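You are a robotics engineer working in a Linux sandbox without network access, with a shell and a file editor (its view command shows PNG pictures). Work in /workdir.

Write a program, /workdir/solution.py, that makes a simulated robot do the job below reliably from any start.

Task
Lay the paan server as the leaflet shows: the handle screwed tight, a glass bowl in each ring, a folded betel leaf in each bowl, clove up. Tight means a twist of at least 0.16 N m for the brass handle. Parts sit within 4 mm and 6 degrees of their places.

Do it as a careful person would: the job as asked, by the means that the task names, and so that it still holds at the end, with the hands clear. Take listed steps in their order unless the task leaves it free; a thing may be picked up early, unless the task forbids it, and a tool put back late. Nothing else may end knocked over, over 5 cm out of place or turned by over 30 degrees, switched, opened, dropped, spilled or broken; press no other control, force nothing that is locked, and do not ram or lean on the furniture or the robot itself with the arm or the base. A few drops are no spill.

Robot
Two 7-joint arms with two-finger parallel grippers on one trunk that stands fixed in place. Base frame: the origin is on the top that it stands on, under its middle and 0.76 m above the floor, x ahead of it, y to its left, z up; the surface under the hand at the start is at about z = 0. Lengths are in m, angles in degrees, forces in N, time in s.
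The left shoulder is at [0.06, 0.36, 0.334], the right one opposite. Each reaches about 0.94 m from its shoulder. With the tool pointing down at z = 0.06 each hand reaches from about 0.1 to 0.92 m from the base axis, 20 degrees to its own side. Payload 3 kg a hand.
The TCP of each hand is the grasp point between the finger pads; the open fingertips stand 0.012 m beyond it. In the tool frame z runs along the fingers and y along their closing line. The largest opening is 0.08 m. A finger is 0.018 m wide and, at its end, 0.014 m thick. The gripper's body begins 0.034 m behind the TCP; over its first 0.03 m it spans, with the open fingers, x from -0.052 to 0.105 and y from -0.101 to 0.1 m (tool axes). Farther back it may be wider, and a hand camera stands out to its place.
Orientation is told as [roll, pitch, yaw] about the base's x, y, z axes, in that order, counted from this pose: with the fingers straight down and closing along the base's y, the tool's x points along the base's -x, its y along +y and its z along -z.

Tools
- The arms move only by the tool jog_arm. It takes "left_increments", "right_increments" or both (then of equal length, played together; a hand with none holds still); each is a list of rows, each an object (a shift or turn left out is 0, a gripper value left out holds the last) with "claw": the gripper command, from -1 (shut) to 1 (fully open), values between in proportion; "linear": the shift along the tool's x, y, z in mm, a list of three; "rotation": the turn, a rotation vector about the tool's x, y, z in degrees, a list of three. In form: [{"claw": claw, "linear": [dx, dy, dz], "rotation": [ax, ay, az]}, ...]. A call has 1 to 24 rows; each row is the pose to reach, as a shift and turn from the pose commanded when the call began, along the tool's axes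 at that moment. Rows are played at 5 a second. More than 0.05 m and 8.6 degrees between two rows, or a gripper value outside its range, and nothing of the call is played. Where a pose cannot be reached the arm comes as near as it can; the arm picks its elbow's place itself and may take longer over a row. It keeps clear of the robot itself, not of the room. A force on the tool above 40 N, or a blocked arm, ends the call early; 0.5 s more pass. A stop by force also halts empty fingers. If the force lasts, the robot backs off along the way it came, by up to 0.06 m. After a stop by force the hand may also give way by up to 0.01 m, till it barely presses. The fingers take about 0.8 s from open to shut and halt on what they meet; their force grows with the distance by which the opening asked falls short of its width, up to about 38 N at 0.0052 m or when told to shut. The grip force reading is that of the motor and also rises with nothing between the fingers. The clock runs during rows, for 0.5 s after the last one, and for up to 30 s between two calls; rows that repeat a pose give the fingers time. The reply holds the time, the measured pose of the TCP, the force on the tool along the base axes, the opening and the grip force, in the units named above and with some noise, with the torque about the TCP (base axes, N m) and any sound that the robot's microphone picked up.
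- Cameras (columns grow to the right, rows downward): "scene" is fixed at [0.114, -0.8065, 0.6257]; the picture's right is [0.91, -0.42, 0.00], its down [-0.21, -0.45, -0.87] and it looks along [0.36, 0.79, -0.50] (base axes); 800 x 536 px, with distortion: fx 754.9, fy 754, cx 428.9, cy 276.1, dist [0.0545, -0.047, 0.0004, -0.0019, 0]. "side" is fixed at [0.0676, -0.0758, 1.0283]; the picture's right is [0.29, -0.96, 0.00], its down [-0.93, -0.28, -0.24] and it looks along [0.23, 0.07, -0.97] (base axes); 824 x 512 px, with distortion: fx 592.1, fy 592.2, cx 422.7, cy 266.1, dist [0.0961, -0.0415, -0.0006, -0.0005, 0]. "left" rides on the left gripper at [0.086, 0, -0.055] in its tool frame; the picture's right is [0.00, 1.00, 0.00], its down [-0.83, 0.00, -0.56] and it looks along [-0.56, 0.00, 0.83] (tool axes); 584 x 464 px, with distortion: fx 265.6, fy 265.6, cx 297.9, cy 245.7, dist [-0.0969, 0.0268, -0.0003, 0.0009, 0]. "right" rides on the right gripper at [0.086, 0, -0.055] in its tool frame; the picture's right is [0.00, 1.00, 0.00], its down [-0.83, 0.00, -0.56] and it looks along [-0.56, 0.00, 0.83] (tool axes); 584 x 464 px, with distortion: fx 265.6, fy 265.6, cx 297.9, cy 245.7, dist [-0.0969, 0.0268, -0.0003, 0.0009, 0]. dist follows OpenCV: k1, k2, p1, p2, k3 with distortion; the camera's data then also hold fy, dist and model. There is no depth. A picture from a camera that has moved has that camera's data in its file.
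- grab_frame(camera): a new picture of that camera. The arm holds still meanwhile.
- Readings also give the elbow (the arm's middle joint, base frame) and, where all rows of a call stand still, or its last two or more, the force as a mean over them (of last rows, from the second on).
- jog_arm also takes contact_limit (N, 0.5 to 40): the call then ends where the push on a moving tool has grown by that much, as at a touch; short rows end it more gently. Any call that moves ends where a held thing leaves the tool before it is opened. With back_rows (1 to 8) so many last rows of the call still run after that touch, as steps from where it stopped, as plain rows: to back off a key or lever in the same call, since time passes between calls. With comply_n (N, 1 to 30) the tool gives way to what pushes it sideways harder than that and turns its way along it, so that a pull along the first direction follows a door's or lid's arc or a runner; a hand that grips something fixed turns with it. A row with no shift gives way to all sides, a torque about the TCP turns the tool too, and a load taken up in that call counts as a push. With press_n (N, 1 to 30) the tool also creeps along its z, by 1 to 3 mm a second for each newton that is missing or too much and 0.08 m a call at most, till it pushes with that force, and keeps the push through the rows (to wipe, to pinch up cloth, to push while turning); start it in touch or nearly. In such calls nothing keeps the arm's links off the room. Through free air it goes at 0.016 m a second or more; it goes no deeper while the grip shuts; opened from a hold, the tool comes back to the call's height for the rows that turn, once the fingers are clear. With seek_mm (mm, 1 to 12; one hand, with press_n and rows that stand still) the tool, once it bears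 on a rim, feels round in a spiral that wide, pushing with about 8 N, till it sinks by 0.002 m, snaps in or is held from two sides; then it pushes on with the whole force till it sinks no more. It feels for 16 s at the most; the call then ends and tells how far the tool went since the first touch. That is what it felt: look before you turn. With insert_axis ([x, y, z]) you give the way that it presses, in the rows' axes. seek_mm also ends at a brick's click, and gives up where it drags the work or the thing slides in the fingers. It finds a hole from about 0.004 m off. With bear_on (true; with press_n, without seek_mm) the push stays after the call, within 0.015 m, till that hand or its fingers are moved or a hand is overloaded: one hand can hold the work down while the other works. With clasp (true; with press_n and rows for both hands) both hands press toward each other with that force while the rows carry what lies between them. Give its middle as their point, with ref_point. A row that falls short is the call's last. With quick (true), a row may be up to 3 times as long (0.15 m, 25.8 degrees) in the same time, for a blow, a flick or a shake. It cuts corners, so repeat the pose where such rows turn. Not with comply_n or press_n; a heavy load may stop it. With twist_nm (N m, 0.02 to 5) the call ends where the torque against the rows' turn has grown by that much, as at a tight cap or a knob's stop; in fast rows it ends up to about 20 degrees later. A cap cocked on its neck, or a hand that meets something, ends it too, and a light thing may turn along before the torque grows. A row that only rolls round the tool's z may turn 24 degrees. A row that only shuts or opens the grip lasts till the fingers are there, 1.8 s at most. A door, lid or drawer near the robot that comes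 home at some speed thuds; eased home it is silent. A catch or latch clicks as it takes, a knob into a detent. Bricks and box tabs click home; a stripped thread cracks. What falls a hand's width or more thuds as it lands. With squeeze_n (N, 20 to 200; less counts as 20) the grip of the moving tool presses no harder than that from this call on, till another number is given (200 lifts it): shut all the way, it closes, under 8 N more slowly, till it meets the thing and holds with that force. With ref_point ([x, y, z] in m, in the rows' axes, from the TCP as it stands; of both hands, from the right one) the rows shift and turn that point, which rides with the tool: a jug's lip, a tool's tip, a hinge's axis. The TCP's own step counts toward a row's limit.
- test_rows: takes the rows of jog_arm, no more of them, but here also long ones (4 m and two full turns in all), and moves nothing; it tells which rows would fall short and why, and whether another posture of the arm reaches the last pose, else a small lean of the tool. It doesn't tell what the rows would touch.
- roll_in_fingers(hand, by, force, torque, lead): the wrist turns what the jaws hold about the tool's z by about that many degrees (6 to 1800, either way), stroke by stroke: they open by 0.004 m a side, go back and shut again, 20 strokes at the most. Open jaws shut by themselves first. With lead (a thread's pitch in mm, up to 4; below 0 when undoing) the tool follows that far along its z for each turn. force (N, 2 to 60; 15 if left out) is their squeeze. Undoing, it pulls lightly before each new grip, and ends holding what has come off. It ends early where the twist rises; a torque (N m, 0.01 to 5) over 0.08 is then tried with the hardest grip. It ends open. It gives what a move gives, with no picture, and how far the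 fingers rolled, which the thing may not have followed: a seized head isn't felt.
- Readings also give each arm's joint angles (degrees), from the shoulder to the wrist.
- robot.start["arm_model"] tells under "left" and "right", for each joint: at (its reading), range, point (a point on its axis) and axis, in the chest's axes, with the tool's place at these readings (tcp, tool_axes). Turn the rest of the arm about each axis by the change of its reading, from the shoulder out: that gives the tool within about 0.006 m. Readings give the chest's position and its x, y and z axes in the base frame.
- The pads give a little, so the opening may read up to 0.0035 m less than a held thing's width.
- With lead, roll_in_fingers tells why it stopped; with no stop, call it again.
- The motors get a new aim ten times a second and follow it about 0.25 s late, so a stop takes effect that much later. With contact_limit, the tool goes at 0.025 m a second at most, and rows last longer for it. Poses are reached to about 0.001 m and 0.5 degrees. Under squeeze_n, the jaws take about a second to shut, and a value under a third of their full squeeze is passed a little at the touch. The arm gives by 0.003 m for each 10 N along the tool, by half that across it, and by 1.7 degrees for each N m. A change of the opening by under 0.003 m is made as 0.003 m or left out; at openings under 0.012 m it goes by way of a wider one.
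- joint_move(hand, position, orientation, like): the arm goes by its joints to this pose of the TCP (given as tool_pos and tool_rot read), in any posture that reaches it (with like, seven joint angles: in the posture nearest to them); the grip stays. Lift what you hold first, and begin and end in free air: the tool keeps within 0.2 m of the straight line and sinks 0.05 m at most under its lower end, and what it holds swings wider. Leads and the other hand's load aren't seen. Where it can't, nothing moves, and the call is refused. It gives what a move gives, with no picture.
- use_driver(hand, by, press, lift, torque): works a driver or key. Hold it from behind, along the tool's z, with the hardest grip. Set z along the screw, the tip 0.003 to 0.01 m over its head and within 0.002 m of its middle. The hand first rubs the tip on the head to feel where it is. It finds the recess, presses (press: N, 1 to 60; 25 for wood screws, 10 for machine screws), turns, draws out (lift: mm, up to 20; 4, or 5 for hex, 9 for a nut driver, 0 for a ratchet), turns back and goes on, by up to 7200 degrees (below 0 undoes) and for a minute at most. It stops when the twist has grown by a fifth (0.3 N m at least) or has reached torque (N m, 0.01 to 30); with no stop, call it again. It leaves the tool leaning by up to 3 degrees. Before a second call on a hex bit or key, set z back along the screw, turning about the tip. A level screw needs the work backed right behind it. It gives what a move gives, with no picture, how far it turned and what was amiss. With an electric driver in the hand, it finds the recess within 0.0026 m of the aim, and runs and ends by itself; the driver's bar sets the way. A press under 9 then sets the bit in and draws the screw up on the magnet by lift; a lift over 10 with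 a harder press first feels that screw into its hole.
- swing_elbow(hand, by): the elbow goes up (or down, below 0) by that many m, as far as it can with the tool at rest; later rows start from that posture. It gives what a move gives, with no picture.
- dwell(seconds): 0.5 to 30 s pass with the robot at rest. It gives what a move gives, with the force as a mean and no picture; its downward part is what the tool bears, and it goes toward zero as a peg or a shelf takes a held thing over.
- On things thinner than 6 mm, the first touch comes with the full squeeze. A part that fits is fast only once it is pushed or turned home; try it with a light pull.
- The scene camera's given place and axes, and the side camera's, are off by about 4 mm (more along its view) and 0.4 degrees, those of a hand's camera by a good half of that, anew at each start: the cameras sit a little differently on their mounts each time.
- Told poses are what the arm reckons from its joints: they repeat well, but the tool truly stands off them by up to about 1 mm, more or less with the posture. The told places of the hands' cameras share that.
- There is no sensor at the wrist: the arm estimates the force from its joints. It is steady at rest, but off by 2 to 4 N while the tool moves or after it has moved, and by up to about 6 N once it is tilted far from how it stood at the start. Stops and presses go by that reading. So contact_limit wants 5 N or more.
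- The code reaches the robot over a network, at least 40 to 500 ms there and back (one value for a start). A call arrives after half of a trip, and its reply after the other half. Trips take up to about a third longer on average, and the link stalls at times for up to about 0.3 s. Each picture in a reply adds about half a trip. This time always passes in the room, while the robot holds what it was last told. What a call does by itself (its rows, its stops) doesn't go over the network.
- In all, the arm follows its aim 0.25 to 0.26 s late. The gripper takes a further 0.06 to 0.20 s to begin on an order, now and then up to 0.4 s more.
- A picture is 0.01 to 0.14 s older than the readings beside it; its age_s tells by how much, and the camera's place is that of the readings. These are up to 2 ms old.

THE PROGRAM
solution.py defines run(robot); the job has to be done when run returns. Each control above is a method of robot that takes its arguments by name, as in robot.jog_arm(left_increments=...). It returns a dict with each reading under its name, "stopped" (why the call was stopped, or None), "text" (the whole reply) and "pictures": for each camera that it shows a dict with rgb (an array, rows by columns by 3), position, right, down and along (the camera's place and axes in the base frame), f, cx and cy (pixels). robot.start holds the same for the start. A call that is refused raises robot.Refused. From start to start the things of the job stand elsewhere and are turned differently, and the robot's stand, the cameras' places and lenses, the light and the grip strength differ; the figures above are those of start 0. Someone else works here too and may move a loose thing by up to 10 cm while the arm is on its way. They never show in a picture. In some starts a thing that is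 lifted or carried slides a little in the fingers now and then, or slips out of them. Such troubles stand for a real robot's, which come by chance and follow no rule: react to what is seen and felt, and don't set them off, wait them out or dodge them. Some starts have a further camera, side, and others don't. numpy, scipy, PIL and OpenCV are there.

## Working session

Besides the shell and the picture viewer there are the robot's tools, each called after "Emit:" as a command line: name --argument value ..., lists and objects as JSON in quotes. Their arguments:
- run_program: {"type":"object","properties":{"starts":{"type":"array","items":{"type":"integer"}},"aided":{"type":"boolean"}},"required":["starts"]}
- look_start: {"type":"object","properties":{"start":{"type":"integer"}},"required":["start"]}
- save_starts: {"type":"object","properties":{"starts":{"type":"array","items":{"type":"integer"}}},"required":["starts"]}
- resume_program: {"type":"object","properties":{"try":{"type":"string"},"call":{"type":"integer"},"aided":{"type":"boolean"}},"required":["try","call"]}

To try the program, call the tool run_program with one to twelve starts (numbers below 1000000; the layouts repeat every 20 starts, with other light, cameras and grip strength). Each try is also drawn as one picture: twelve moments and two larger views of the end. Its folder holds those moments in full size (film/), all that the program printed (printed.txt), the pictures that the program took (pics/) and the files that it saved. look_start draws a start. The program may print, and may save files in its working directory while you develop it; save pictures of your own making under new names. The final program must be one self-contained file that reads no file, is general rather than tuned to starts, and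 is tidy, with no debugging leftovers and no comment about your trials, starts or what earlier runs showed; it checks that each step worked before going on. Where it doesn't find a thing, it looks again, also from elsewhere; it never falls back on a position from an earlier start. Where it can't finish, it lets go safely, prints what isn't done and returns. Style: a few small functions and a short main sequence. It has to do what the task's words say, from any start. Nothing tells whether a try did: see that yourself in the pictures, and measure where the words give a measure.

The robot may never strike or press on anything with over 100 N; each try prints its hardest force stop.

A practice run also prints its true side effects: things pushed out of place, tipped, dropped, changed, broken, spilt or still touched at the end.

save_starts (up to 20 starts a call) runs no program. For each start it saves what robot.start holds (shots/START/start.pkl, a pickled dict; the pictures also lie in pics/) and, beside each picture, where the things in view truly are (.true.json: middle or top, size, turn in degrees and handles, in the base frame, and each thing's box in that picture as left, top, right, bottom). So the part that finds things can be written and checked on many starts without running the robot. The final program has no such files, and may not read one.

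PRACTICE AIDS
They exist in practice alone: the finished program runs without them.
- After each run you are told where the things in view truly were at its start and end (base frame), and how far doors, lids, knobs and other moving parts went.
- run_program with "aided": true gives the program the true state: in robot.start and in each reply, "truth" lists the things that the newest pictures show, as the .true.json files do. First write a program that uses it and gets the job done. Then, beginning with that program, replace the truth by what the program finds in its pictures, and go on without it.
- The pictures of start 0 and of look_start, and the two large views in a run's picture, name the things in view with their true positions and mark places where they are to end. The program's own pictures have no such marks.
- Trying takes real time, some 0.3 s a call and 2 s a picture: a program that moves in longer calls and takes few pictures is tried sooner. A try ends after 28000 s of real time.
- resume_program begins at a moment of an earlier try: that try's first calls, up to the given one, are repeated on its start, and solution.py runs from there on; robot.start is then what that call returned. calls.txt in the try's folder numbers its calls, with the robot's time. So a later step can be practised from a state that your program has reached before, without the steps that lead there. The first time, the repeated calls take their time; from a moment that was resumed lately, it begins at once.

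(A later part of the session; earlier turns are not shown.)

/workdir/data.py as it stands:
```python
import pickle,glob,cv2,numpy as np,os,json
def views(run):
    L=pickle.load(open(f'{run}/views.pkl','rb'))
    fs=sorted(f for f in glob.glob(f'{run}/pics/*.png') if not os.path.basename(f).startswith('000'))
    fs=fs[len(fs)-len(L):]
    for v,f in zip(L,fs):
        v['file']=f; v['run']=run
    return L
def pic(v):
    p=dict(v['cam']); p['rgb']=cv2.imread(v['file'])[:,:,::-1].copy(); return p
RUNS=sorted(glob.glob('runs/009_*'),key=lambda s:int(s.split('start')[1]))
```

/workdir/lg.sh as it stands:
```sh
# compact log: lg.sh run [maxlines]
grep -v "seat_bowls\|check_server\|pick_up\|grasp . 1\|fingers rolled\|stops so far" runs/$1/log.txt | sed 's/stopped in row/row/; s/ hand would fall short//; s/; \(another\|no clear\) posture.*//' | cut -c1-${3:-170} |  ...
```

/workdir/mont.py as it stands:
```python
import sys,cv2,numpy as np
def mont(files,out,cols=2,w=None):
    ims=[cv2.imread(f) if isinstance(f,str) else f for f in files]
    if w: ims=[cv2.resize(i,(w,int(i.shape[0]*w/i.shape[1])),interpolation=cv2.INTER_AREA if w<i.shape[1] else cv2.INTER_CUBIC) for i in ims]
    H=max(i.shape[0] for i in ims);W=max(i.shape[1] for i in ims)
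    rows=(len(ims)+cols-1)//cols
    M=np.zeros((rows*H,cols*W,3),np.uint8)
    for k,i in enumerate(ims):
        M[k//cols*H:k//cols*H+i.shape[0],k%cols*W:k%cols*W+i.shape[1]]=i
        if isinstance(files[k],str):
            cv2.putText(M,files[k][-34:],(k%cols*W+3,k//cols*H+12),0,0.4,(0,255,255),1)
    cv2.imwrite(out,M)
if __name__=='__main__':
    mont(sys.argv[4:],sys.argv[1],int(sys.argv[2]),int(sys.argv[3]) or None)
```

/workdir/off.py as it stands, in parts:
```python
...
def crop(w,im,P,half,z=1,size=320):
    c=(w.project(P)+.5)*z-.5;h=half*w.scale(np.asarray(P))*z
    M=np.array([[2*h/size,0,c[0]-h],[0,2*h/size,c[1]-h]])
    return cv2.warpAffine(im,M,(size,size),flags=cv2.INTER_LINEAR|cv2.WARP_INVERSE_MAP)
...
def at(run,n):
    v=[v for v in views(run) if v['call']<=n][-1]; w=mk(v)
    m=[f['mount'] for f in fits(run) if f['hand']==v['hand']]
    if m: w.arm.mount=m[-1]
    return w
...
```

Emit:
run_program --starts '[33,30,32,41,43,45]' --aided true

```text
start 33: the program crashed; ended at 633 s after 452 calls; force stops 0; side effects: none; picture: runs/022_start33/film.png
truly, at the start (base frame, m): paan server middle [0.255, 0.005, 0.016], turned -90.0 degrees; glass serving bowl middle [0.187, 0.2, 0.035], turned -90.0 degrees; folded betel leaf middle [0.14, -0.244, 0.018], turned 49.0 degrees; glass serving bowl middle [0.305, 0.2, 0.035], turned -50.0 degrees; folded betel leaf middle [0.433, -0.048, 0.012], turned 155.0 degrees; glass serving bowl middle [0.423, 0.2, 0.035], turned -10.0 degrees; folded betel leaf middle [0.329, -0.189, 0.02], turned 29.0 degrees; brass handle middle [0.405, -0.185, 0.071], turned -90.0 degrees; leaflet middle [0.603, -0.031, 0.133], turned -90.0 degrees; lid middle [0.55, -0.43, 0.093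], turned -102.0 degrees; honey jar middle [0.55, -0.43, 0.048], turned -102.0 degrees; steel cup of cardamom pods middle [0.365, -0.385, 0.02], turned -90.0 degrees; lid middle [0.51, -0.6, 0.059], turned -12.0 degrees; steel cup of rock sugar middle [0.42, -0.305, 0.02], turned -90.0 degrees; food box middle [0.51, -0.6, 0.03], turned -12.0 degrees; steel cup of fennel seeds middle [0.33, -0.3, 0.02], turned -90.0 degrees
truly, at the end (base frame, m): paan server middle [0.255, 0.005, 0.016], turned -90.0 degrees; glass serving bowl middle [0.221, -0.05, 0.043], turned -166.0 degrees; folded betel leaf middle [0.227, 0.067, 0.034], turned -10.0 degrees; glass serving bowl middle [0.317, 0.005, 0.043], turned -67.0 degrees; folded betel leaf middle [0.221, -0.052, 0.033], turned -88.0 degrees; glass serving bowl middle [0.222, 0.059, 0.043], turned 4.0 degrees; folded betel leaf middle [0.32, 0.007, 0.033], turned 30.0 degrees; brass handle middle [0.255, 0.005, 0.082], turned -48.0 degrees; lid middle [0.51, -0.6, 0.059], turned -12.0 degrees; side plate middle [0.26, -0.585, 0.01], turned -90.0 degrees; leaflet middle [0.603, -0.031, 0.133], turned -90.0 degrees; food box middle [0.51, -0.6, 0.03], turned -12.0 degrees; leaf board middle [0.29, -0.185, 0.01], turned -90.0 degrees; bowl board middle [0.305, 0.2, 0.004], turned -90.0 degrees; lid middle [0.55, -0.43, 0.093], turned -102.0 degrees; steel cup of cardamom pods middle [0.365, -0.385, 0.02], turned -90.0 degrees
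Setback: a leaf does not stay in its place
Setback: there is no clear way for the left hand
Setback: there is no clear way for the left hand
Setback: there is no clear way for the left hand
Setback: there is no clear way for the left hand
dev: same setback again

start 30: the program crashed; ended at 306 s after 171 calls; force stops 0; side effects: none; picture: runs/022_start30/film.png
truly, at the start (base frame, m): paan server middle [0.305, 0.155, 0.016], turned -90.0 degrees; glass serving bowl middle [0.237, 0.35, 0.035], turned -90.0 degrees; folded betel leaf middle [0.199, -0.08, 0.02], turned -104.0 degrees; glass serving bowl middle [0.355, 0.35, 0.035], turned -50.0 degrees; folded betel leaf middle [0.309, -0.015, 0.02], turned 87.0 degrees; glass serving bowl middle [0.473, 0.35, 0.035], turned -10.0 degrees; folded betel leaf middle [0.182, -0.004, 0.015], turned -132.0 degrees; brass handle middle [0.472, -0.035, 0.071], turned -91.0 degrees; lid middle [0.6, -0.28, 0.093], turned -102.0 degrees; leaflet middle [0.65, 0.108, 0.133], turned -91.0 degrees; honey jar middle [0.6, -0.28, 0.048], turned -102.0 degrees; bowl board middle [0.355, 0.35, 0.004], turned -90.0 degrees; glass bowl middle [0.664, 0.402, 0.027], turned -1.0 degrees; folded betel leaf piece middle [0.659, 0.403, 0.011], its own corners [[0.652, 0.39, 0.011], [0.651, 0.391, 0.014], [0.672, 0.414, 0.017], [0.675, 0.414, 0.016]], 53% lying open; pale betel leaf piece middle [0.672, 0.391, 0.005], its own corners [[0.666, 0.386, 0.005], [0.665, 0.389, 0.005], [0.676, 0.398, 0.005], [0.679, 0.396, 0.006]], 100% lying open; rolled betel leaf piece middle [0.658, 0.421, 0.011], its own corners [[0.646, 0.413, 0.007], [0.644, 0.414, 0.009], [0.668, 0.433, 0.017], [0.671, 0.43, 0.013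]], 37% lying open
truly, at the end (base frame, m): paan server middle [0.305, 0.155, 0.016], turned -90.0 degrees; glass serving bowl middle [0.273, 0.099, 0.043], turned -105.0 degrees; folded betel leaf middle [0.199, -0.08, 0.02], turned -104.0 degrees; glass serving bowl middle [0.371, 0.155, 0.043], turned -51.0 degrees; folded betel leaf middle [0.309, -0.015, 0.02], turned 87.0 degrees; glass serving bowl middle [0.473, 0.35, 0.035], turned -10.0 degrees; folded betel leaf middle [0.182, -0.004, 0.015], turned -132.0 degrees; brass handle middle [0.305, 0.155, 0.082], turned -71.0 degrees; leaf board middle [0.357, -0.033, 0.01], turned -91.0 degrees; fresh betel leaf middle [0.399, 0.594, 0.005], its own corners [[0.341, 0.611, 0.004], [0.356, 0.552, 0.006], [0.412, 0.562, 0.005], [0.395, 0.629, 0.004]], 100% lying open; steel thali middle [0.37, 0.56, 0.012], turned -90.0 degrees; fresh betel leaf middle [0.321, 0.555, 0.005], its own corners [[0.297, 0.498, 0.004], [0.355, 0.504, 0.005], [0.324, 0.62, 0.004], [0.321, 0.62, 0.004]], 100% lying open; leaflet middle [0.65, 0.108, 0.133], turned -91.0 degrees; fresh betel leaf middle [0.397, 0.516, 0.005], its own corners [[0.359, 0.555, 0.005], [0.345, 0.506, 0.006], [0.402, 0.49, 0.005], [0.416, 0.537, 0.004]], 100% lying open; napkin middle [0.31, 0.785, 0.002], its own corners [[0.233, 0.853, 0.001], [0.232, 0.847, 0.002], [0.237, 0.848, 0.003], [0.239, 0.85, 0.004]], 27% lying open; bowl board middle [0.355, 0.35, 0.004], turned -90.0 degrees
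Setback: there is no clear way for the right hand
Setback: there is no clear way for the right hand
Setback: there is no clear way for the right hand
Setback: there is no clear way for the right hand
dev: same setback again

start 32: the program ran to its end; ended at 593 s after 311 calls; force stops 0; side effects: none; picture: runs/022_start32/film.png
truly, at the start (base frame, m): paan server middle [0.32, 0.054, 0.016], turned -89.0 degrees; glass serving bowl middle [0.237, 0.25, 0.035], turned -90.0 degrees; folded betel leaf middle [0.181, -0.143, 0.015], turned -122.0 degrees; glass serving bowl middle [0.355, 0.25, 0.035], turned -50.0 degrees; folded betel leaf middle [0.264, -0.117, 0.02], turned 109.0 degrees; glass serving bowl middle [0.473, 0.25, 0.035], turned -10.0 degrees; folded betel leaf middle [0.347, -0.141, 0.02], turned -135.0 degrees; brass handle middle [0.47, -0.138, 0.071], turned -90.0 degrees; leaflet middle [0.645, 0.036, 0.133], turned -89.0 degrees; lid middle [0.6, -0.38, 0.093], turned -102.0 degrees; honey jar middle [0.6, -0.38, 0.048], turned -102.0 degrees; steel cup of rock sugar middle [0.47, -0.255, 0.02], turned -90.0 degrees; steel cup of cardamom pods middle [0.415, -0.335, 0.02], turned -90.0 degrees; glass bowl middle [0.688, 0.312, 0.027], turned 0.0 degrees; steel cup of fennel seeds middle [0.38, -0.25, 0.02], turned -90.0 degrees; folded betel leaf piece middle [0.683, 0.312, 0.011], its own corners [[0.676, 0.299, 0.011], [0.676, 0.3, 0.014], [0.696, 0.324, 0.017], [0.699, 0.324, 0.016]], 51% lying open
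truly, at the end (base frame, m): paan server middle [0.32, 0.054, 0.016], turned -89.0 degrees; glass serving bowl middle [0.291, -0.002, 0.043], turned -120.0 degrees; folded betel leaf middle [0.288, 0.103, 0.033], turned -90.0 degrees; glass serving bowl middle [0.384, 0.053, 0.043], turned -63.0 degrees; folded betel leaf middle [0.38, 0.055, 0.033], turned 150.0 degrees; glass serving bowl middle [0.289, 0.107, 0.043], turned 5.0 degrees; folded betel leaf middle [0.29, -0.005, 0.033], turned -90.0 degrees; brass handle middle [0.32, 0.054, 0.082], turned -69.0 degrees; side plate middle [0.31, -0.535, 0.01], turned -90.0 degrees; napkin middle [0.31, 0.685, 0.002], its own corners [[0.233, 0.753, 0.001], [0.232, 0.747, 0.002], [0.237, 0.748, 0.003], [0.239, 0.75, 0.004]], 27% lying open; lid middle [0.56, -0.55, 0.059], turned -12.0 degrees; fresh betel leaf middle [0.399, 0.494, 0.005], its own corners [[0.341, 0.511, 0.004], [0.356, 0.452, 0.006], [0.412, 0.462, 0.005], [0.395, 0.529, 0.004]], 100% lying open; steel thali middle [0.37, 0.46, 0.012], turned -90.0 degrees; fresh betel leaf middle [0.321, 0.455, 0.005], its own corners [[0.297, 0.398, 0.004], [0.355, 0.404, 0.005], [0.325, 0.52, 0.004], [0.321, 0.52, 0.004]], 100% lying open; food box middle [0.56, -0.55, 0.03], turned -12.0 degrees; fresh betel leaf middle [0.397, 0.416, 0.005], its own corners [[0.359, 0.455, 0.005], [0.345, 0.406, 0.006], [0.402, 0.39, 0.005], [0.416, 0.437, 0.004]], 100% lying open
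The server is laid.
END calls 311 pics 60 clock 592.8 real 955

start 41: the program crashed; ended at 832 s after 490 calls; force stops 0; side effects: server paan2 broken; picture: runs/022_start41/film.png
truly, at the start (base frame, m): paan server middle [0.255, 0.005, 0.016], turned -90.0 degrees; glass serving bowl middle [0.187, 0.2, 0.035], turned -90.0 degrees; folded betel leaf middle [0.13, -0.153, 0.015], turned 174.0 degrees; glass serving bowl middle [0.305, 0.2, 0.035], turned -50.0 degrees; folded betel leaf middle [0.269, -0.183, 0.02], turned -18.0 degrees; glass serving bowl middle [0.423, 0.2, 0.035], turned -10.0 degrees; folded betel leaf middle [0.344, -0.192, 0.02], turned 29.0 degrees; brass handle middle [0.42, -0.188, 0.071], turned -90.0 degrees; leaflet middle [0.593, -0.03, 0.133], turned -90.0 degrees; lid middle [0.55, -0.43, 0.093], turned -102.0 degrees; steel cup of cardamom pods middle [0.365, -0.385, 0.02], turned -90.0 degrees; steel cup of rock sugar middle [0.42, -0.305, 0.02], turned -90.0 degrees; honey jar middle [0.55, -0.43, 0.048], turned -102.0 degrees; steel cup of fennel seeds middle [0.33, -0.3, 0.02], turned -90.0 degrees; lid middle [0.51, -0.6, 0.059], turned -12.0 degrees; food box middle [0.51, -0.6, 0.03], turned -12.0 degrees
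truly, at the end (base frame, m): paan server middle [0.255, 0.005, 0.016], turned -90.0 degrees; glass serving bowl middle [0.222, -0.05, 0.043], turned -165.0 degrees; folded betel leaf middle [0.223, 0.056, 0.033], turned -87.0 degrees; glass serving bowl middle [0.317, 0.005, 0.043], turned -66.0 degrees; folded betel leaf middle [0.32, 0.007, 0.033], turned 30.0 degrees; glass serving bowl middle [0.222, 0.06, 0.043], turned 5.0 degrees; folded betel leaf middle [0.225, -0.047, 0.033], turned 30.0 degrees; brass handle middle [0.255, 0.005, 0.082], turned -50.0 degrees; leaf board middle [0.305, -0.188, 0.01], turned -90.0 degrees; bowl board middle [0.305, 0.2, 0.004], turned -90.0 degrees; steel cup of fennel seeds middle [0.33, -0.3, 0.02], turned -90.0 degrees; steel cup of rock sugar middle [0.42, -0.305, 0.02], turned -90.0 degrees; napkin middle [0.26, 0.635, 0.002], its own corners [[0.183, 0.703, 0.001], [0.182, 0.697, 0.002], [0.187, 0.698, 0.003], [0.189, 0.7, 0.004]], 27% lying open; leaflet middle [0.593, -0.03, 0.133], turned -90.0 degrees; fresh betel leaf middle [0.349, 0.444, 0.005], its own corners [[0.291, 0.461, 0.004], [0.306, 0.402, 0.006], [0.362, 0.412, 0.005], [0.345, 0.479, 0.004]], 100% lying open; steel cup of cardamom pods middle [0.365, -0.385, 0.02], turned -90.0 degrees
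Setback: a bowl shows no leaf with its clove up
Setback: a bowl shows no leaf with its clove up
Setback: a bowl shows no leaf with its clove up
Setback: a bowl shows no leaf with its clove up
dev: same setback again

start 43: the program ran to its end; ended at 522 s after 289 calls; force stops 0; side effects: none; picture: runs/022_start43/film.png
truly, at the start (base frame, m): paan server middle [0.305, 0.105, 0.016], turned -90.0 degrees; glass serving bowl middle [0.237, 0.3, 0.035], turned -90.0 degrees; folded betel leaf middle [0.214, -0.122, 0.02], turned 50.0 degrees; glass serving bowl middle [0.355, 0.3, 0.035], turned -50.0 degrees; folded betel leaf middle [0.322, -0.044, 0.02], turned 79.0 degrees; glass serving bowl middle [0.473, 0.3, 0.035], turned -10.0 degrees; folded betel leaf middle [0.507, -0.023, 0.016], turned -8.0 degrees; brass handle middle [0.47, -0.088, 0.071], turned -90.0 degrees; lid middle [0.6, -0.33, 0.093], turned -102.0 degrees; glass bowl middle [0.64, 0.348, 0.027], turned 20.0 degrees; folded betel leaf piece middle [0.635, 0.347, 0.011], its own corners [[0.633, 0.332, 0.011], [0.632, 0.333, 0.014], [0.643, 0.362, 0.017], [0.646, 0.363, 0.016]], 52% lying open; rolled betel leaf piece middle [0.628, 0.363, 0.011], its own corners [[0.619, 0.351, 0.007], [0.617, 0.353, 0.009], [0.632, 0.378, 0.017], [0.636, 0.377, 0.013]], 38% lying open; dark betel leaf piece middle [0.642, 0.35, 0.006], its own corners [[0.64, 0.33, 0.006], [0.625, 0.337, 0.006], [0.64, 0.367, 0.006], [0.661, 0.353, 0.007]], 100% lying open; pale betel leaf piece middle [0.653, 0.34, 0.005], its own corners [[0.648, 0.335, 0.005], [0.647, 0.337, 0.005], [0.657, 0.347, 0.005], [0.66, 0.346, 0.006]], 100% lying open; pointed betel leaf piece middle [0.643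, 0.364, 0.009], its own corners [[0.639, 0.343, 0.005], [0.621, 0.353, 0.006], [0.66, 0.374, 0.018], [0.661, 0.373, 0.017]], 100% lying open; leaflet middle [0.648, 0.041, 0.133], turned -92.0 degrees
truly, at the end (base frame, m): paan server middle [0.305, 0.105, 0.016], turned -90.0 degrees; glass serving bowl middle [0.273, 0.051, 0.043], turned -149.0 degrees; folded betel leaf middle [0.277, 0.164, 0.033], turned 29.0 degrees; glass serving bowl middle [0.368, 0.104, 0.043], turned -65.0 degrees; folded betel leaf middle [0.372, 0.108, 0.033], turned 30.0 degrees; glass serving bowl middle [0.274, 0.161, 0.043], turned 6.0 degrees; folded betel leaf middle [0.278, 0.055, 0.033], turned 31.0 degrees; brass handle middle [0.305, 0.105, 0.082], turned -67.0 degrees; fresh betel leaf middle [0.399, 0.544, 0.005], its own corners [[0.341, 0.561, 0.004], [0.356, 0.502, 0.006], [0.412, 0.512, 0.005], [0.395, 0.579, 0.004]], 100% lying open; steel thali middle [0.37, 0.51, 0.012], turned -90.0 degrees; fresh betel leaf middle [0.321, 0.505, 0.005], its own corners [[0.297, 0.448, 0.004], [0.355, 0.454, 0.005], [0.324, 0.57, 0.004], [0.321, 0.57, 0.004]], 100% lying open; side plate middle [0.31, -0.485, 0.01], turned -90.0 degrees; fresh betel leaf middle [0.397, 0.466, 0.005], its own corners [[0.359, 0.505, 0.005], [0.345, 0.456, 0.006], [0.402, 0.44, 0.005], [0.416, 0.487, 0.004]], 100% lying open; lid middle [0.56, -0.5, 0.059], turned -12.0 degrees; food box middle [0.56, -0.5, 0.03], turned -12.0 degrees; steel tumbler middle [0.615, 0.465, 0.049], turned -90.0 degrees
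The server is laid.
END calls 289 pics 55 clock 522.4 real 851

start 45: the program crashed; ended at 288 s after 173 calls; force stops 0; side effects: none; picture: runs/022_start45/film.png
truly, at the start (base frame, m): paan server middle [0.305, 0.155, 0.016], turned -90.0 degrees; glass serving bowl middle [0.237, 0.35, 0.035], turned -90.0 degrees; folded betel leaf middle [0.268, -0.064, 0.02], turned -45.0 degrees; glass serving bowl middle [0.355, 0.35, 0.035], turned -50.0 degrees; folded betel leaf middle [0.465, 0.027, 0.017], turned -108.0 degrees; glass serving bowl middle [0.473, 0.35, 0.035], turned -10.0 degrees; folded betel leaf middle [0.393, -0.052, 0.02], turned 150.0 degrees; brass handle middle [0.47, -0.038, 0.071], turned -90.0 degrees; lid middle [0.6, -0.28, 0.093], turned -102.0 degrees; honey jar middle [0.6, -0.28, 0.048], turned -102.0 degrees; steel cup of rock sugar middle [0.47, -0.155, 0.02], turned -90.0 degrees; leaflet middle [0.645, 0.136, 0.133], turned -89.0 degrees; steel cup of cardamom pods middle [0.415, -0.235, 0.02], turned -90.0 degrees; steel cup of fennel seeds middle [0.38, -0.15, 0.02], turned -90.0 degrees; lid middle [0.56, -0.45, 0.059], turned -12.0 degrees; leaf board middle [0.355, -0.038, 0.01], turned -90.0 degrees
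truly, at the end (base frame, m): paan server middle [0.305, 0.155, 0.016], turned -90.0 degrees; glass serving bowl middle [0.273, 0.098, 0.043], turned -104.0 degrees; folded betel leaf middle [0.268, -0.064, 0.02], turned -45.0 degrees; glass serving bowl middle [0.37, 0.154, 0.043], turned -52.0 degrees; folded betel leaf middle [0.465, 0.026, 0.017], turned -108.0 degrees; glass serving bowl middle [0.473, 0.35, 0.035], turned -10.0 degrees; folded betel leaf middle [0.393, -0.052, 0.02], turned 150.0 degrees; brass handle middle [0.305, 0.155, 0.082], turned -70.0 degrees; fresh betel leaf middle [0.399, 0.594, 0.005], its own corners [[0.341, 0.611, 0.004], [0.356, 0.552, 0.006], [0.412, 0.562, 0.005], [0.395, 0.629, 0.004]], 100% lying open; leaf board middle [0.355, -0.038, 0.01], turned -90.0 degrees; steel thali middle [0.37, 0.56, 0.012], turned -90.0 degrees; fresh betel leaf middle [0.321, 0.555, 0.005], its own corners [[0.297, 0.498, 0.004], [0.355, 0.504, 0.005], [0.324, 0.62, 0.004], [0.321, 0.62, 0.004]], 100% lying open; leaflet middle [0.645, 0.136, 0.133], turned -89.0 degrees; fresh betel leaf middle [0.397, 0.516, 0.005], its own corners [[0.359, 0.555, 0.005], [0.345, 0.506, 0.006], [0.402, 0.49, 0.005], [0.416, 0.537, 0.004]], 100% lying open; napkin middle [0.31, 0.785, 0.002], its own corners [[0.233, 0.853, 0.001], [0.232, 0.847, 0.002], [0.237, 0.848, 0.003], [0.239, 0.85, 0.004]], 27% lying open; bowl board middle [0.355, 0.35, 0.004], turned -90.0 degrees
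Setback: there is no clear way for the right hand
Setback: there is no clear way for the right hand
Setback: there is no clear way for the right hand
Setback: there is no clear way for the right hand
dev: same setback again
```

```bash
cd /workdir; for r in 30 45; do sh lg.sh 022_start$r 300 | grep -m1 -B9 -A7 Setback; echo; done; sh lg.sh 022_start33 300 150| grep -A100 -m1 lay_leaf | head -82
```

```text
   test: right: row 8 (row 8: joint 2, 7 at its end (1 is at the shoulder); short by 0.035 m and 111.0 degrees
   test: right: row 8 (row 8: joint 2, 7 at its end (1 is at the shoulder); short by 0.035 m and 111.0 degrees
   test: right: row 8 (row 8: joint 2, 7 at its end (1 is at the shoulder); short by 0.035 m and 111.0 degrees
   test: right: row 8 (row 8: joint 2, 7 at its end (1 is at the shoulder); short by 0.035 m and 111.0 degrees
   test: right: row 8 (row 8: joint 2, 7 at its end (1 is at the shoulder); short by 0.035 m and 111.0 degrees
   test: right: row 8 (row 8: joint 2, 7 at its end (1 is at the shoulder); short by 0.035 m and 111.0 degrees
   test: right: row 9 (row 9: joint 2, 7 at its end (1 is at the shoulder); short by 0.034 m and 111.0 degrees
   test: right: row 9 (row 9: joint 2, 7 at its end (1 is at the shoulder); short by 0.035 m and 111.0 degrees
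   test: right: row 9 (row 9: joint 2, 7 at its end (1 is at the shoulder); short by 0.034 m and 111.0 degrees
Setback: there is no clear way for the right hand
   test: right: row 5 (row 5: joint 2, 7 at its end (1 is at the shoulder); short by 0.012 m and 69.0 degrees
   test: right: row 5 (row 5: joint 2, 7 at its end (1 is at the shoulder); short by 0.012 m and 69.0 degrees
   test: right: row 5 (row 5: joint 2, 7 at its end (1 is at the shoulder); short by 0.012 m and 69.0 degrees
   test: right: row 5 (row 5: joint 2, 7 at its end (1 is at the shoulder); short by 0.012 m and 69.0 degrees
   test: right: row 5 (row 5: joint 2, 7 at its end (1 is at the shoulder); short by 0.012 m and 69.0 degrees
   test: right: row 5 (row 5: joint 2, 7 at its end (1 is at the shoulder); short by 0.012 m and 69.0 degrees
   test: right: row 5 (row 5: joint 2, 7 at its end (1 is at the shoulder); short by 0.012 m and 69.0 degrees

   test: right: row 8 (row 8: joint 2, 7 at its end (1 is at the shoulder); short by 0.034 m and 109.0 degrees
   test: right: row 8 (row 8: joint 2, 7 at its end (1 is at the shoulder); short by 0.035 m and 109.0 degrees
   test: right: row 8 (row 8: joint 2, 7 at its end (1 is at the shoulder); short by 0.034 m and 109.0 degrees
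   test: right: row 8 (row 8: joint 2, 7 at its end (1 is at the shoulder); short by 0.034 m and 109.0 degrees
   test: right: row 8 (row 8: joint 2, 7 at its end (1 is at the shoulder); short by 0.034 m and 109.0 degrees
   test: right: row 9 (row 9: joint 2, 7 at its end (1 is at the shoulder); short by 0.034 m and 109.0 degrees
   test: right: row 9 (row 9: joint 2, 7 at its end (1 is at the shoulder); short by 0.033 m and 109.0 degrees
   test: right: row 9 (row 9: joint 2, 7 at its end (1 is at the shoulder); short by 0.034 m and 109.0 degrees
   test: right: row 9 (row 9: joint 2, 7 at its end (1 is at the shoulder); short by 0.033 m and 109.0 degrees
Setback: there is no clear way for the right hand
   test: right: row 5 (row 5: joint 2, 7 at its end (1 is at the shoulder); short by 0.012 m and 68.0 degrees
   test: right: row 5 (row 5: joint 2, 7 at its end (1 is at the shoulder); short by 0.012 m and 68.0 degrees
   test: right: row 5 (row 5: joint 2, 7 at its end (1 is at the shoulder); short by 0.012 m and 68.0 degrees
   test: right: row 5 (row 5: joint 2, 7 at its end (1 is at the shoulder); short by 0.012 m and 68.0 degrees
   test: right: row 5 (row 5: joint 2, 7 at its end (1 is at the shoulder); short by 0.012 m and 68.0 degrees
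   test: right: row 5 (row 5: joint 2, 7 at its end (1 is at the shoulder); short by 0.012 m and 68.0 degrees
   test: right: row 5 (row 5: joint 2, 7 at its end (1 is at the shoulder); short by 0.012 m and 68.0 degrees

 fit 149 lay_leaf l 2 m0.95 leaf [ 137 -242    6] t24.1 err [-0.8 -0.4  0.8] T24 y3.1
 clove 149 True yaw 52.1 leaf [ 137 -242    6] t24.1 err [-0.8 -0.4  0.8] T24 y3.1
 fit 154 grasp l 3 m0.82 leaf [ 137 -243    5] t24.0 err [-0.6 -0.7  0.2] T24 y0.9
 grip 157 l 0.0045 -> 0.0048 2.0 [ 0.138  -0.2521  0.0365] [-8.1, -31.6, -101.9] [-0.1, 0.2, -1.8]
 fit 160 held l 1 m0.63 leaf [ 136 -244   34] t23.5 err [-1.2 -1.8 -1.2] T25 y1.8
 fit 164 held l 1 m0.44 leaf [221  58  88] t23.1 err [-0.7 -1.6 -0.2] T26 y-0.1
   stop 166 row 6 (left hand): the force on the too rows 15 from [0.2153, 0.0522, 0.1184] [-2.3, -0.4, 0.1] to [0.2159, 0.0516, 0.1009] [-1.6, 1.1, -2
 grip 167 l 0.013 -> 0.0126 0.0 [0.2159 0.0516 0.1009] [0.0, -29.2, -130.2] [-1.9, 0.3, -2.6]
 fit 177 lay_leaf l 2 m1.00 leaf [ 324 -192    9] t3.8 err [-1.1 -0.7  1. ] T0 y-0.4
 clove 177 True yaw 28.6 leaf [ 324 -192    9] t3.8 err [-1.1 -0.7  1. ] T0 y-0.4
 fit 182 grasp l 3 m0.98 leaf [ 324 -192    8] t0.0 err [-1.  -0.7  0.5] T0 y0.1
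 grip 185 l 0.0045 -> 0.0048 1.9 [ 0.3251 -0.1909  0.0391] [-0.2, 0.1, 138.9] [-1.1, -1.5, 0.4]
 fit 188 held l 1 m0.88 leaf [ 324 -191   37] t0.6 err [-1.3  0.2 -0.1] T0 y1.2
 fit 191 held l 1 m0.85 leaf [316   5  80] t0.6 err [-1.   0.5  0.1] T0 y1.7
 grip 194 l 0.013 -> 0.0126 0.1 [0.3165 0.0049 0.0528] [0.2, 0.0, 139.9] [0.5, -0.9, -0.3]
   test: left: row 7, 8 (row 7: joint 2, 7 at its end (1 is at the shoulder); short by 0.007 m and 70.0 degrees
   test: left: row 7, 8 (row 7: joint 2, 7 at its end (1 is at the shoulder); short by 0.008 m and 71.0 degrees
   test: left: row 7, 8 (row 7: joint 2, 7 at its end (1 is at the shoulder); short by 0.006 m and 69.0 degrees
   test: left: row 6, 7 (row 6: joint 2, 7 at its end (1 is at the shoulder); short by 0.006 m and 65.0 degrees
   test: left: row 6, 7 (row 6: joint 2, 7 at its end (1 is at the shoulder); short by 0.006 m and 66.0 degrees
   test: left: row 6, 7 (row 6: joint 2, 7 at its end (1 is at the shoulder); short by 0.006 m and 65.0 degrees
   test: left: row 6, 7 (row 6: joint 2, 7 at its end (1 is at the shoulder); short by 0.005 m and 60.0 degrees
   test: left: row 6, 7 (row 6: joint 2, 7 at its end (1 is at the shoulder); short by 0.005 m and 60.0 degrees
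   test: left: row 6, 7 (row 6: joint 2, 7 at its end (1 is at the shoulder); short by 0.004 m and 60.0 degrees
   test: left: row 6, 7 (row 6: joint 7 at its end (1 is at the shoulder); short by 0.003 m and 55.0 degrees
   test: left: row 6, 7 (row 6: joint 7 at its end (1 is at the shoulder); short by 0.002 m and 54.0 degrees
   test: left: row 6, 7 (row 6: joint 7 at its end (1 is at the shoulder); short by 0.003 m and 55.0 degrees
   test: left: row 6, 7 (row 6: joint 2, 7 at its end (1 is at the shoulder); short by 0.009 m and 93.0 degrees
   test: left: row 6, 7 (row 6: joint 2, 7 at its end (1 is at the shoulder); short by 0.011 m and 94.0 degrees
   test: left: row 6, 7 (row 6: joint 2, 7 at its end (1 is at the shoulder); short by 0.009 m and 93.0 degrees
   test: left: row 7 (row 7: joint 2, 7 at its end (1 is at the shoulder); short by 0.006 m and 68.0 degrees
   test: left: row 7 (row 7: joint 2, 7 at its end (1 is at the shoulder); short by 0.006 m and 68.0 degrees
   test: left: row 7, 8 (row 7: joint 2, 7 at its end (1 is at the shoulder); short by 0.006 m and 68.0 degrees
 fit 221 lay_leaf l 2 m0.86 leaf [438 -50   3] t10.4 err [-1.  -0.9  2.5] T0 y-1.9
 clove 221 True yaw 33.7 leaf [438 -50   3] t10.4 err [-1.  -0.9  2.5] T0 y-1.9
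 fit 226 grasp l 3 m0.88 leaf [438 -50   2] t9.7 err [-0.8 -1.1  2.4] T0 y-2.3
 grip 229 l 0.0045 -> 0.0048 0.7 [ 0.4345 -0.0528  0.0341] [-6.2, 18.3, 171.9] [0.4, -0.4, -0.1]
   stop 232 row 1 (left hand): the held thing left  rows 1 from [0.4345, -0.0528, 0.0335] [0.1, -1.0, -1.3] to [0.4346, -0.0528, 0.034] [0.1, -0.7, 1.
 grip 232 l 0.0042 -> 0.0041 2.5 [ 0.4346 -0.0528  0.034 ] [-6.2, 18.4, 171.9] [0.1, -0.7, 1.5]
 fit 235 held l 1 m0.64 leaf [440 -50  33] t11.1 err [ 1.5 -0.3  2.6] T0 y-1.8
 fit 239 held l 1 m0.75 leaf [220 -48  79] t1.6 err [-2.   1.   1.8] T9 y-3.7
   stop 242 row 15 (left hand): the force on the to rows 15 from [0.2199, -0.0479, 0.1116] [-0.6, -0.8, 3.0] to [0.2217, -0.0487, 0.0548] [-1.8, 0.7, 
 grip 243 l 0.013 -> 0.0129 0.1 [ 0.2213 -0.0477  0.0546] [0.1, 11.1, -70.4] [-1.9, -0.2, 0.6]
 clove 252 True yaw 30.0 leaf [316   5  21] t4.3 err [-0.1 -0.6  0.9] T0 y-0.0
 fit 257 grasp l 3 m0.91 leaf [317   4  22] t0.0 err [ 0.  -0.7  1.5] T0 y-0.4
 grip 260 l 0.0045 -> 0.0054 0.0 [0.3171 0.0041 0.0532] [0.1, 0.0, 139.5] [-1.0, -0.7, 0.7]
 grip 263 l 0.0042 -> 0.0041 2.3 [0.3169 0.004  0.0524] [0.1, 0.0, 139.5] [-1.1, -1.7, 0.6]
 fit 266 held l 1 m0.38 leaf [318   3  25] t1.2 err [ 1.6 -2.  -0. ] T0 y-2.5
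 fit 269 held l 1 m0.41 leaf [309  11  28] t15.6 err [-4.8  3.7  0.9] T0 y1.4
 grip 273 l 0.013 -> 0.0133 0.1 [0.3168 0.0055 0.0534] [-0.3, -0.3, 139.5] [0.6, -1.0, -0.2]
   test: left: row 7, 8 (row 7: joint 2, 7 at its end (1 is at the shoulder); short by 0.001 m and 65.0 degrees
   test: left: row 7, 8 (row 7: joint 2, 7 at its end (1 is at the shoulder); short by 0.002 m and 66.0 degrees
   test: left: row 7, 8 (row 7: joint 2, 7 at its end (1 is at the shoulder); short by 0.002 m and 65.0 degrees
   test: left: row 7, 8 (row 7: joint 2, 7 at its end (1 is at the shoulder); short by 0.002 m and 69.0 degrees
   test: left: row 7, 8 (row 7: joint 2, 7 at its end (1 is at the shoulder); short by 0.003 m and 69.0 degrees
   test: left: row 7, 8 (row 7: joint 2, 7 at its end (1 is at the shoulder); short by 0.002 m and 68.0 degrees
   test: left: row 6, 7 (row 6: joint 2, 7 at its end (1 is at the shoulder); short by 0.002 m and 60.0 degrees
   test: left: row 6, 7 (row 6: joint 2, 7 at its end (1 is at the shoulder); short by 0.002 m and 60.0 degrees
   test: left: row 6, 7 (row 6: joint 2, 7 at its end (1 is at the shoulder); short by 0.002 m and 59.0 degrees
   test: left: row 6, 7 (row 6: joint 2, 7 at its end (1 is at the shoulder); short by 0.001 m and 54.0 degrees
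   test: left: row 6, 7 (row 6: joint 2, 7 at its end (1 is at the shoulder); short by 0.001 m and 54.0 degrees
   test: left: row 6, 7 (row 6: joint 2, 7 at its end (1 is at the shoulder); short by 0.001 m and 54.0 degrees
   test: left: row 6, 7 (row 6: joint 2, 7 at its end (1 is at the shoulder); short by 0.003 m and 89.0 degrees
   test: left: row 6, 7 (row 6: joint 2, 7 at its end (1 is at the shoulder); short by 0.002 m and 89.0 degrees
   test: left: row 6, 7 (row 6: joint 2, 7 at its end (1 is at the shoulder); short by 0.001 m and 88.0 degrees
   test: left: row 7 (row 7: joint 2, 7 at its end (1 is at the shoulder); short by 0.001 m and 63.0 degrees
   test: left: row 7 (row 7: joint 2, 7 at its end (1 is at the shoulder); short by 0.001 m and 63.0 degrees
   test: left: row 7 (row 7: joint 2, 7 at its end (1 is at the shoulder); short by 0.001 m and 63.0 degrees
 clove 300 True yaw 29.2 leaf [316   6  22] t4.2 err [-0.7 -0.5  1.1] T0 y-0.8
 fit 305 grasp l 3 m0.89 leaf [316   5  22] t0.0 err [-0.4 -0.6  1.5] T0 y-0.6
 grip 308 l 0.0045 -> 0.0054 0.1 [0.3161 0.0057 0.0536] [0.3, 0.0, 139.5] [0.2, -0.4, 1.5]
 fit 311 held l 1 m0.50 leaf [314   7  29] t2.1 err [-2.6  1.2  3.2] T0 y-1.1
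 fit 314 held l 1 m0.36 leaf [321   1  26] t7.2 err [ 2.9 -2.8  1.2] T0 y-1.5
 grip 318 l 0.013 -> 0.0126 0.1 [0.3172 0.0044 0.0531] [-0.3, -0.4, 139.6] [-1.0, -1.5, 1.9]
   test: left: row 7, 8 (row 7: joint 2, 7 at its end (1 is at the shoulder); short by 0.002 m and 65.0 degrees
   test: left: row 7, 8 (row 7: joint 2, 7 at its end (1 is at the shoulder); short by 0.002 m and 66.0 degrees
   test: left: row 7, 8 (row 7: joint 2, 7 at its end (1 is at the shoulder); short by 0.002 m and 65.0 degrees
   test: left: row 7, 8 (row 7: joint 2, 7 at its end (1 is at the shoulder); short by 0.002 m and 69.0 degrees
   test: left: row 7, 8 (row 7: joint 2, 7 at its end (1 is at the shoulder); short by 0.003 m and 70.0 degrees
   test: left: row 7, 8 (row 7: joint 2, 7 at its end (1 is at the shoulder); short by 0.002 m and 68.0 degrees
   test: left: row 6, 7 (row 6: joint 2, 7 at its end (1 is at the shoulder); short by 0.002 m and 60.0 degrees
   test: left: row 6, 7 (row 6: joint 2, 7 at its end (1 is at the shoulder); short by 0.001 m and 60.0 degrees
```

```bash
cd /workdir; sh lg.sh 022_start41 300 150| grep -A100 -m1 lay_leaf | head -45
```

```text
 fit 145 lay_leaf l 2 m0.98 leaf [ 138 -153    6] t20.1 err [ 0.  -0.1  1.7] T21 y0.4
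 clove 145 True yaw 56.7 leaf [ 138 -153    6] t20.1 err [ 0.  -0.1  1.7] T21 y0.4
 fit 150 grasp l 3 m0.98 leaf [ 138 -153    6] t19.7 err [ 0.1 -0.1  1.8] T21 y0.0
 grip 153 l 0.0045 -> 0.0045 0.6 [ 0.1277 -0.1544  0.0352] [17.4, 10.3, -113.7] [0.4, -1.2, -0.1]
 fit 156 held l 1 m0.84 leaf [ 138 -155   36] t19.3 err [ 0.2 -0.6  0.3] T20 y-1.5
 fit 160 held l 1 m0.78 leaf [227  57  80] t12.7 err [ 3.1 -1.   0.5] T2 y-0.5
 grip 163 l 0.013 -> 0.0126 0.0 [0.2212 0.0604 0.0528] [0.0, -0.4, -19.9] [0.0, -1.1, 3.1]
 fit 172 lay_leaf l 2 m1.00 leaf [ 265 -182    8] t2.6 err [-0.4 -0.7  0.6] T0 y-0.1
 clove 172 True yaw 101.9 leaf [ 265 -182    8] t2.6 err [-0.4 -0.7  0.6] T0 y-0.1
 fit 177 grasp l 3 m0.98 leaf [ 265 -183    8] t0.0 err [-0.1 -0.8  0.5] T0 y0.0
 grip 180 l 0.0045 -> 0.0046 2.7 [ 0.2657 -0.183   0.0391] [0.2, -0.2, -87.7] [0.7, 0.3, 1.9]
   stop 182 row 1 (left hand): the held thing left  rows 5 from [0.2657, -0.183, 0.0391] [0.6, 0.3, 1.9] to [0.265, -0.1831, 0.0443] [0.3, 0.2, -1.1] 
 fit 184 held l 1 m0.90 leaf [ 266 -185   38] t1.4 err [-0.3 -1.6  0.7] T0 y0.1
 fit 188 held l 1 m0.71 leaf [316   4  80] t0.9 err [ 1.4 -0.8  0.8] T0 y0.1
 grip 192 l 0.013 -> 0.0126 0.0 [0.3166 0.005  0.0532] [0.3, 0.1, -40.0] [0.4, -0.4, 3.1]
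 fit 201 lay_leaf l 2 m1.00 leaf [ 339 -194    8] t4.3 err [-0.5 -0.7  0.4] T0 y-0.2
 clove 201 True yaw 28.8 leaf [ 339 -194    8] t4.3 err [-0.5 -0.7  0.4] T0 y-0.2
 fit 206 grasp l 3 m0.97 leaf [ 340 -195    8] t0.0 err [-0.6 -0.8  0.5] T0 y-0.1
 grip 209 l 0.0045 -> 0.0051 0.1 [ 0.3406 -0.1948  0.0395] [0.1, -0.1, -81.2] [0.3, -0.2, 1.8]
 grip 212 l 0.0042 -> 0.0045 1.6 [ 0.3404 -0.1946  0.0385] [0.1, -0.1, -81.2] [-0.9, 0.6, 0.8]
 grip 215 l 0.0039 -> 0.0042 1.2 [ 0.3413 -0.1953  0.0382] [0.1, -0.1, -81.2] [-1.3, 0.4, 0.3]
 grip 218 l 0.0036 -> 0.0035 1.0 [ 0.3405 -0.1948  0.0374] [0.1, 0.0, -81.2] [0.6, -1.0, 2.3]
 fit 221 held l 1 m0.42 leaf [ 341 -197   36] t1.4 err [ 0.2 -1.9 -0.3] T0 y-0.3
 fit 225 held l 1 m0.42 leaf [222 -53  81] t1.5 err [ 0.3 -2.4 -0.2] T0 y-0.5
 grip 229 l 0.013 -> 0.013 0.1 [ 0.222  -0.0498  0.0533] [-0.1, 0.1, -79.7] [-0.4, 0.7, 2.9]
 clove 238 True yaw 29.7 leaf [316   6  21] t4.3 err [-0.  -0.5  0.7] T0 y-0.3
 fit 243 grasp l 3 m0.97 leaf [317   6  22] t0.0 err [-0.  -0.2  1.5] T0 y-0.2
 grip 246 l 0.0045 -> 0.0046 3.0 [0.3167 0.006  0.0538] [0.0, 0.2, -140.3] [1.9, 1.3, 4.4]
   stop 248 row 1 (left hand): the held thing left  rows 1 from [0.3167, 0.006, 0.0538] [1.9, 1.1, 4.2] to [0.3166, 0.0057, 0.0569] [1.0, 1.4, 0.4] 0.
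 fit 250 held l 1 m0.54 leaf [315   5  28] t1.2 err [-1.1 -1.   2.6] T0 y-0.1
 fit 253 held l 1 m0.52 leaf [312   2  27] t6.6 err [-2.5 -1.9  1.7] T0 y0.0
 grip 257 l 0.013 -> 0.0125 0.0 [0.3157 0.0055 0.0533] [0.0, 0.2, -139.8] [0.2, -1.0, 2.9]
 clove 266 True yaw 30.3 leaf [316   5  21] t4.3 err [ 0.1 -0.5  1. ] T0 y0.3
 fit 271 grasp l 3 m0.96 leaf [316   5  22] t0.0 err [ 0.2 -0.2  1.5] T0 y0.2
 grip 274 l 0.0045 -> 0.005 2.0 [0.316  0.0051 0.0539] [-0.1, 0.1, -139.7] [-0.4, -1.4, 3.3]
 fit 277 held l 1 m0.62 leaf [313   3  28] t5.9 err [-1.6 -1.5  2. ] T0 y-0.7
 fit 280 held l 1 m0.60 leaf [315   3  27] t0.7 err [-1.1 -1.   2.9] T0 y-0.8
 grip 284 l 0.013 -> 0.0128 0.1 [0.3157 0.0046 0.0538] [-0.1, 0.1, -139.7] [0.5, -0.2, 1.3]
 clove 293 True yaw 30.3 leaf [316   5  22] t3.9 err [ 0.5 -0.1  1.5] T0 y0.3
 clove 304 True yaw 33.3 leaf [221  61  22] t1.7 err [-1.2  0.4  1.1] T0 y0.3
 clove 312 False yaw 30.9 leaf [217 -49  22] t20.1 err [-0.1  0.4 -0.5] T0 y2.8
Setback: a bowl shows no leaf with its clove up
 survey 329 6.9s stand 0.496 cups 3 [('h', 255, 4, 20, 0), ('l', 316, 4, 21, 4), ('l', 223, 60, 22, 5), ('l', 224, -48, 22, 17), ('b', 316, 4, 16, 0),
 clove 343 True yaw 30.2 leaf [316   4  21] t2.5 err [ 0.3 -0.4  0.6] T0 y0.2
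 clove 354 True yaw 33.4 leaf [222  61  22] t1.2 err [-1.2  0.3  1.2] T0 y0.4
```

```bash
cd /workdir; python3 - <<'EOF'
from off import *
run='runs/022_start41';o=[]
for n,P in ((206,[.34,-.195,.02]),(221,[.341,-.197,.05]),(184,[.266,-.185,.05]),(225,[.222,-.05,.09]),(312,[.222,-.05,.035]),(304,[.222,.06,.035])):
    w=at(run,n);o.append(crop(w,cv2.resize(w.bgr,None,fx=4,fy=4,interpolation=cv2.INTER_CUBIC),np.array(P),0.04,4,400))
cv2.imwrite('v/a.png',np.vstack([np.hstack(o[:3]),np.hstack(o[3:])]))
EOF
cat runs/022_start41/printed.txt | head; sed -n 205,222p runs/022_start41/calls.txt | tr '\n' ';'; grep -h "grip .* 0.00[34]. ->" runs/02[12]*/log.txt | awk '{print $4,$6,$7}' | sort | tr '\n' ';'
```

```text
Setback: a bowl shows no leaf with its clove up
Setback: a bowl shows no leaf with its clove up
Setback: a bowl shows no leaf with its clove up
Setback: a bowl shows no leaf with its clove up
dev: same setback again
205 419.0 s jog_arm;206 419.1 s grab_frame;207 420.4 s jog_arm;208 422.6 s jog_arm;209 424.5 s jog_arm;210 425.7 s dwell;211 426.9 s jog_arm;212 428.0 s jog_arm;213 429.2 s dwell;214 430.4 s jog_arm;215 432.0 s jog_arm;216 433.2 s dwell;217 434.2 s jog_arm;218 436.0 s jog_arm;219 437.2 s dwell;220 438.9 s jog_arm;221 439.0 s grab_frame;222 439.5 s test_rows;0.0036 0.0035 1.0;0.0039 0.0042 1.2;0.0042 0.0041 2.3;0.0042 0.0041 2.5;0.0042 0.0041 2.8;0.0042 0.0045 1.6;0.0042 0.0045 3.2;0.0045 0.0044 3.4;0.0045 0.0045 0.6;0.0045 0.0045 1.4;0.0045 0.0045 3.6;0.0045 0.0046 2.7;0.0045 0.0046 3.0;0.0045 0.0047 1.9;0.0045 0.0047 2.0;0.0045 0.0048 0.7;0.0045 0.0048 1.1;0.0045 0.0048 1.6;0.0045 0.0048 1.9;0.0045 0.0048 2.0;0.0045 0.0048 2.6;0.0045 0.0049 2.3;0.0045 0.0049 2.8;0.0045 0.005 2.0;0.0045 0.005 2.1;0.0045 0.0051 0.1;0.0045 0.0054 0.0;0.0045 0.0054 0.1;0.0045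 0.0054 0.1;0.0046 0.0044 1.9;0.0046 0.0044 2.0;0.0046 0.0047 2.1;0.0046 0.0049 1.3;
```

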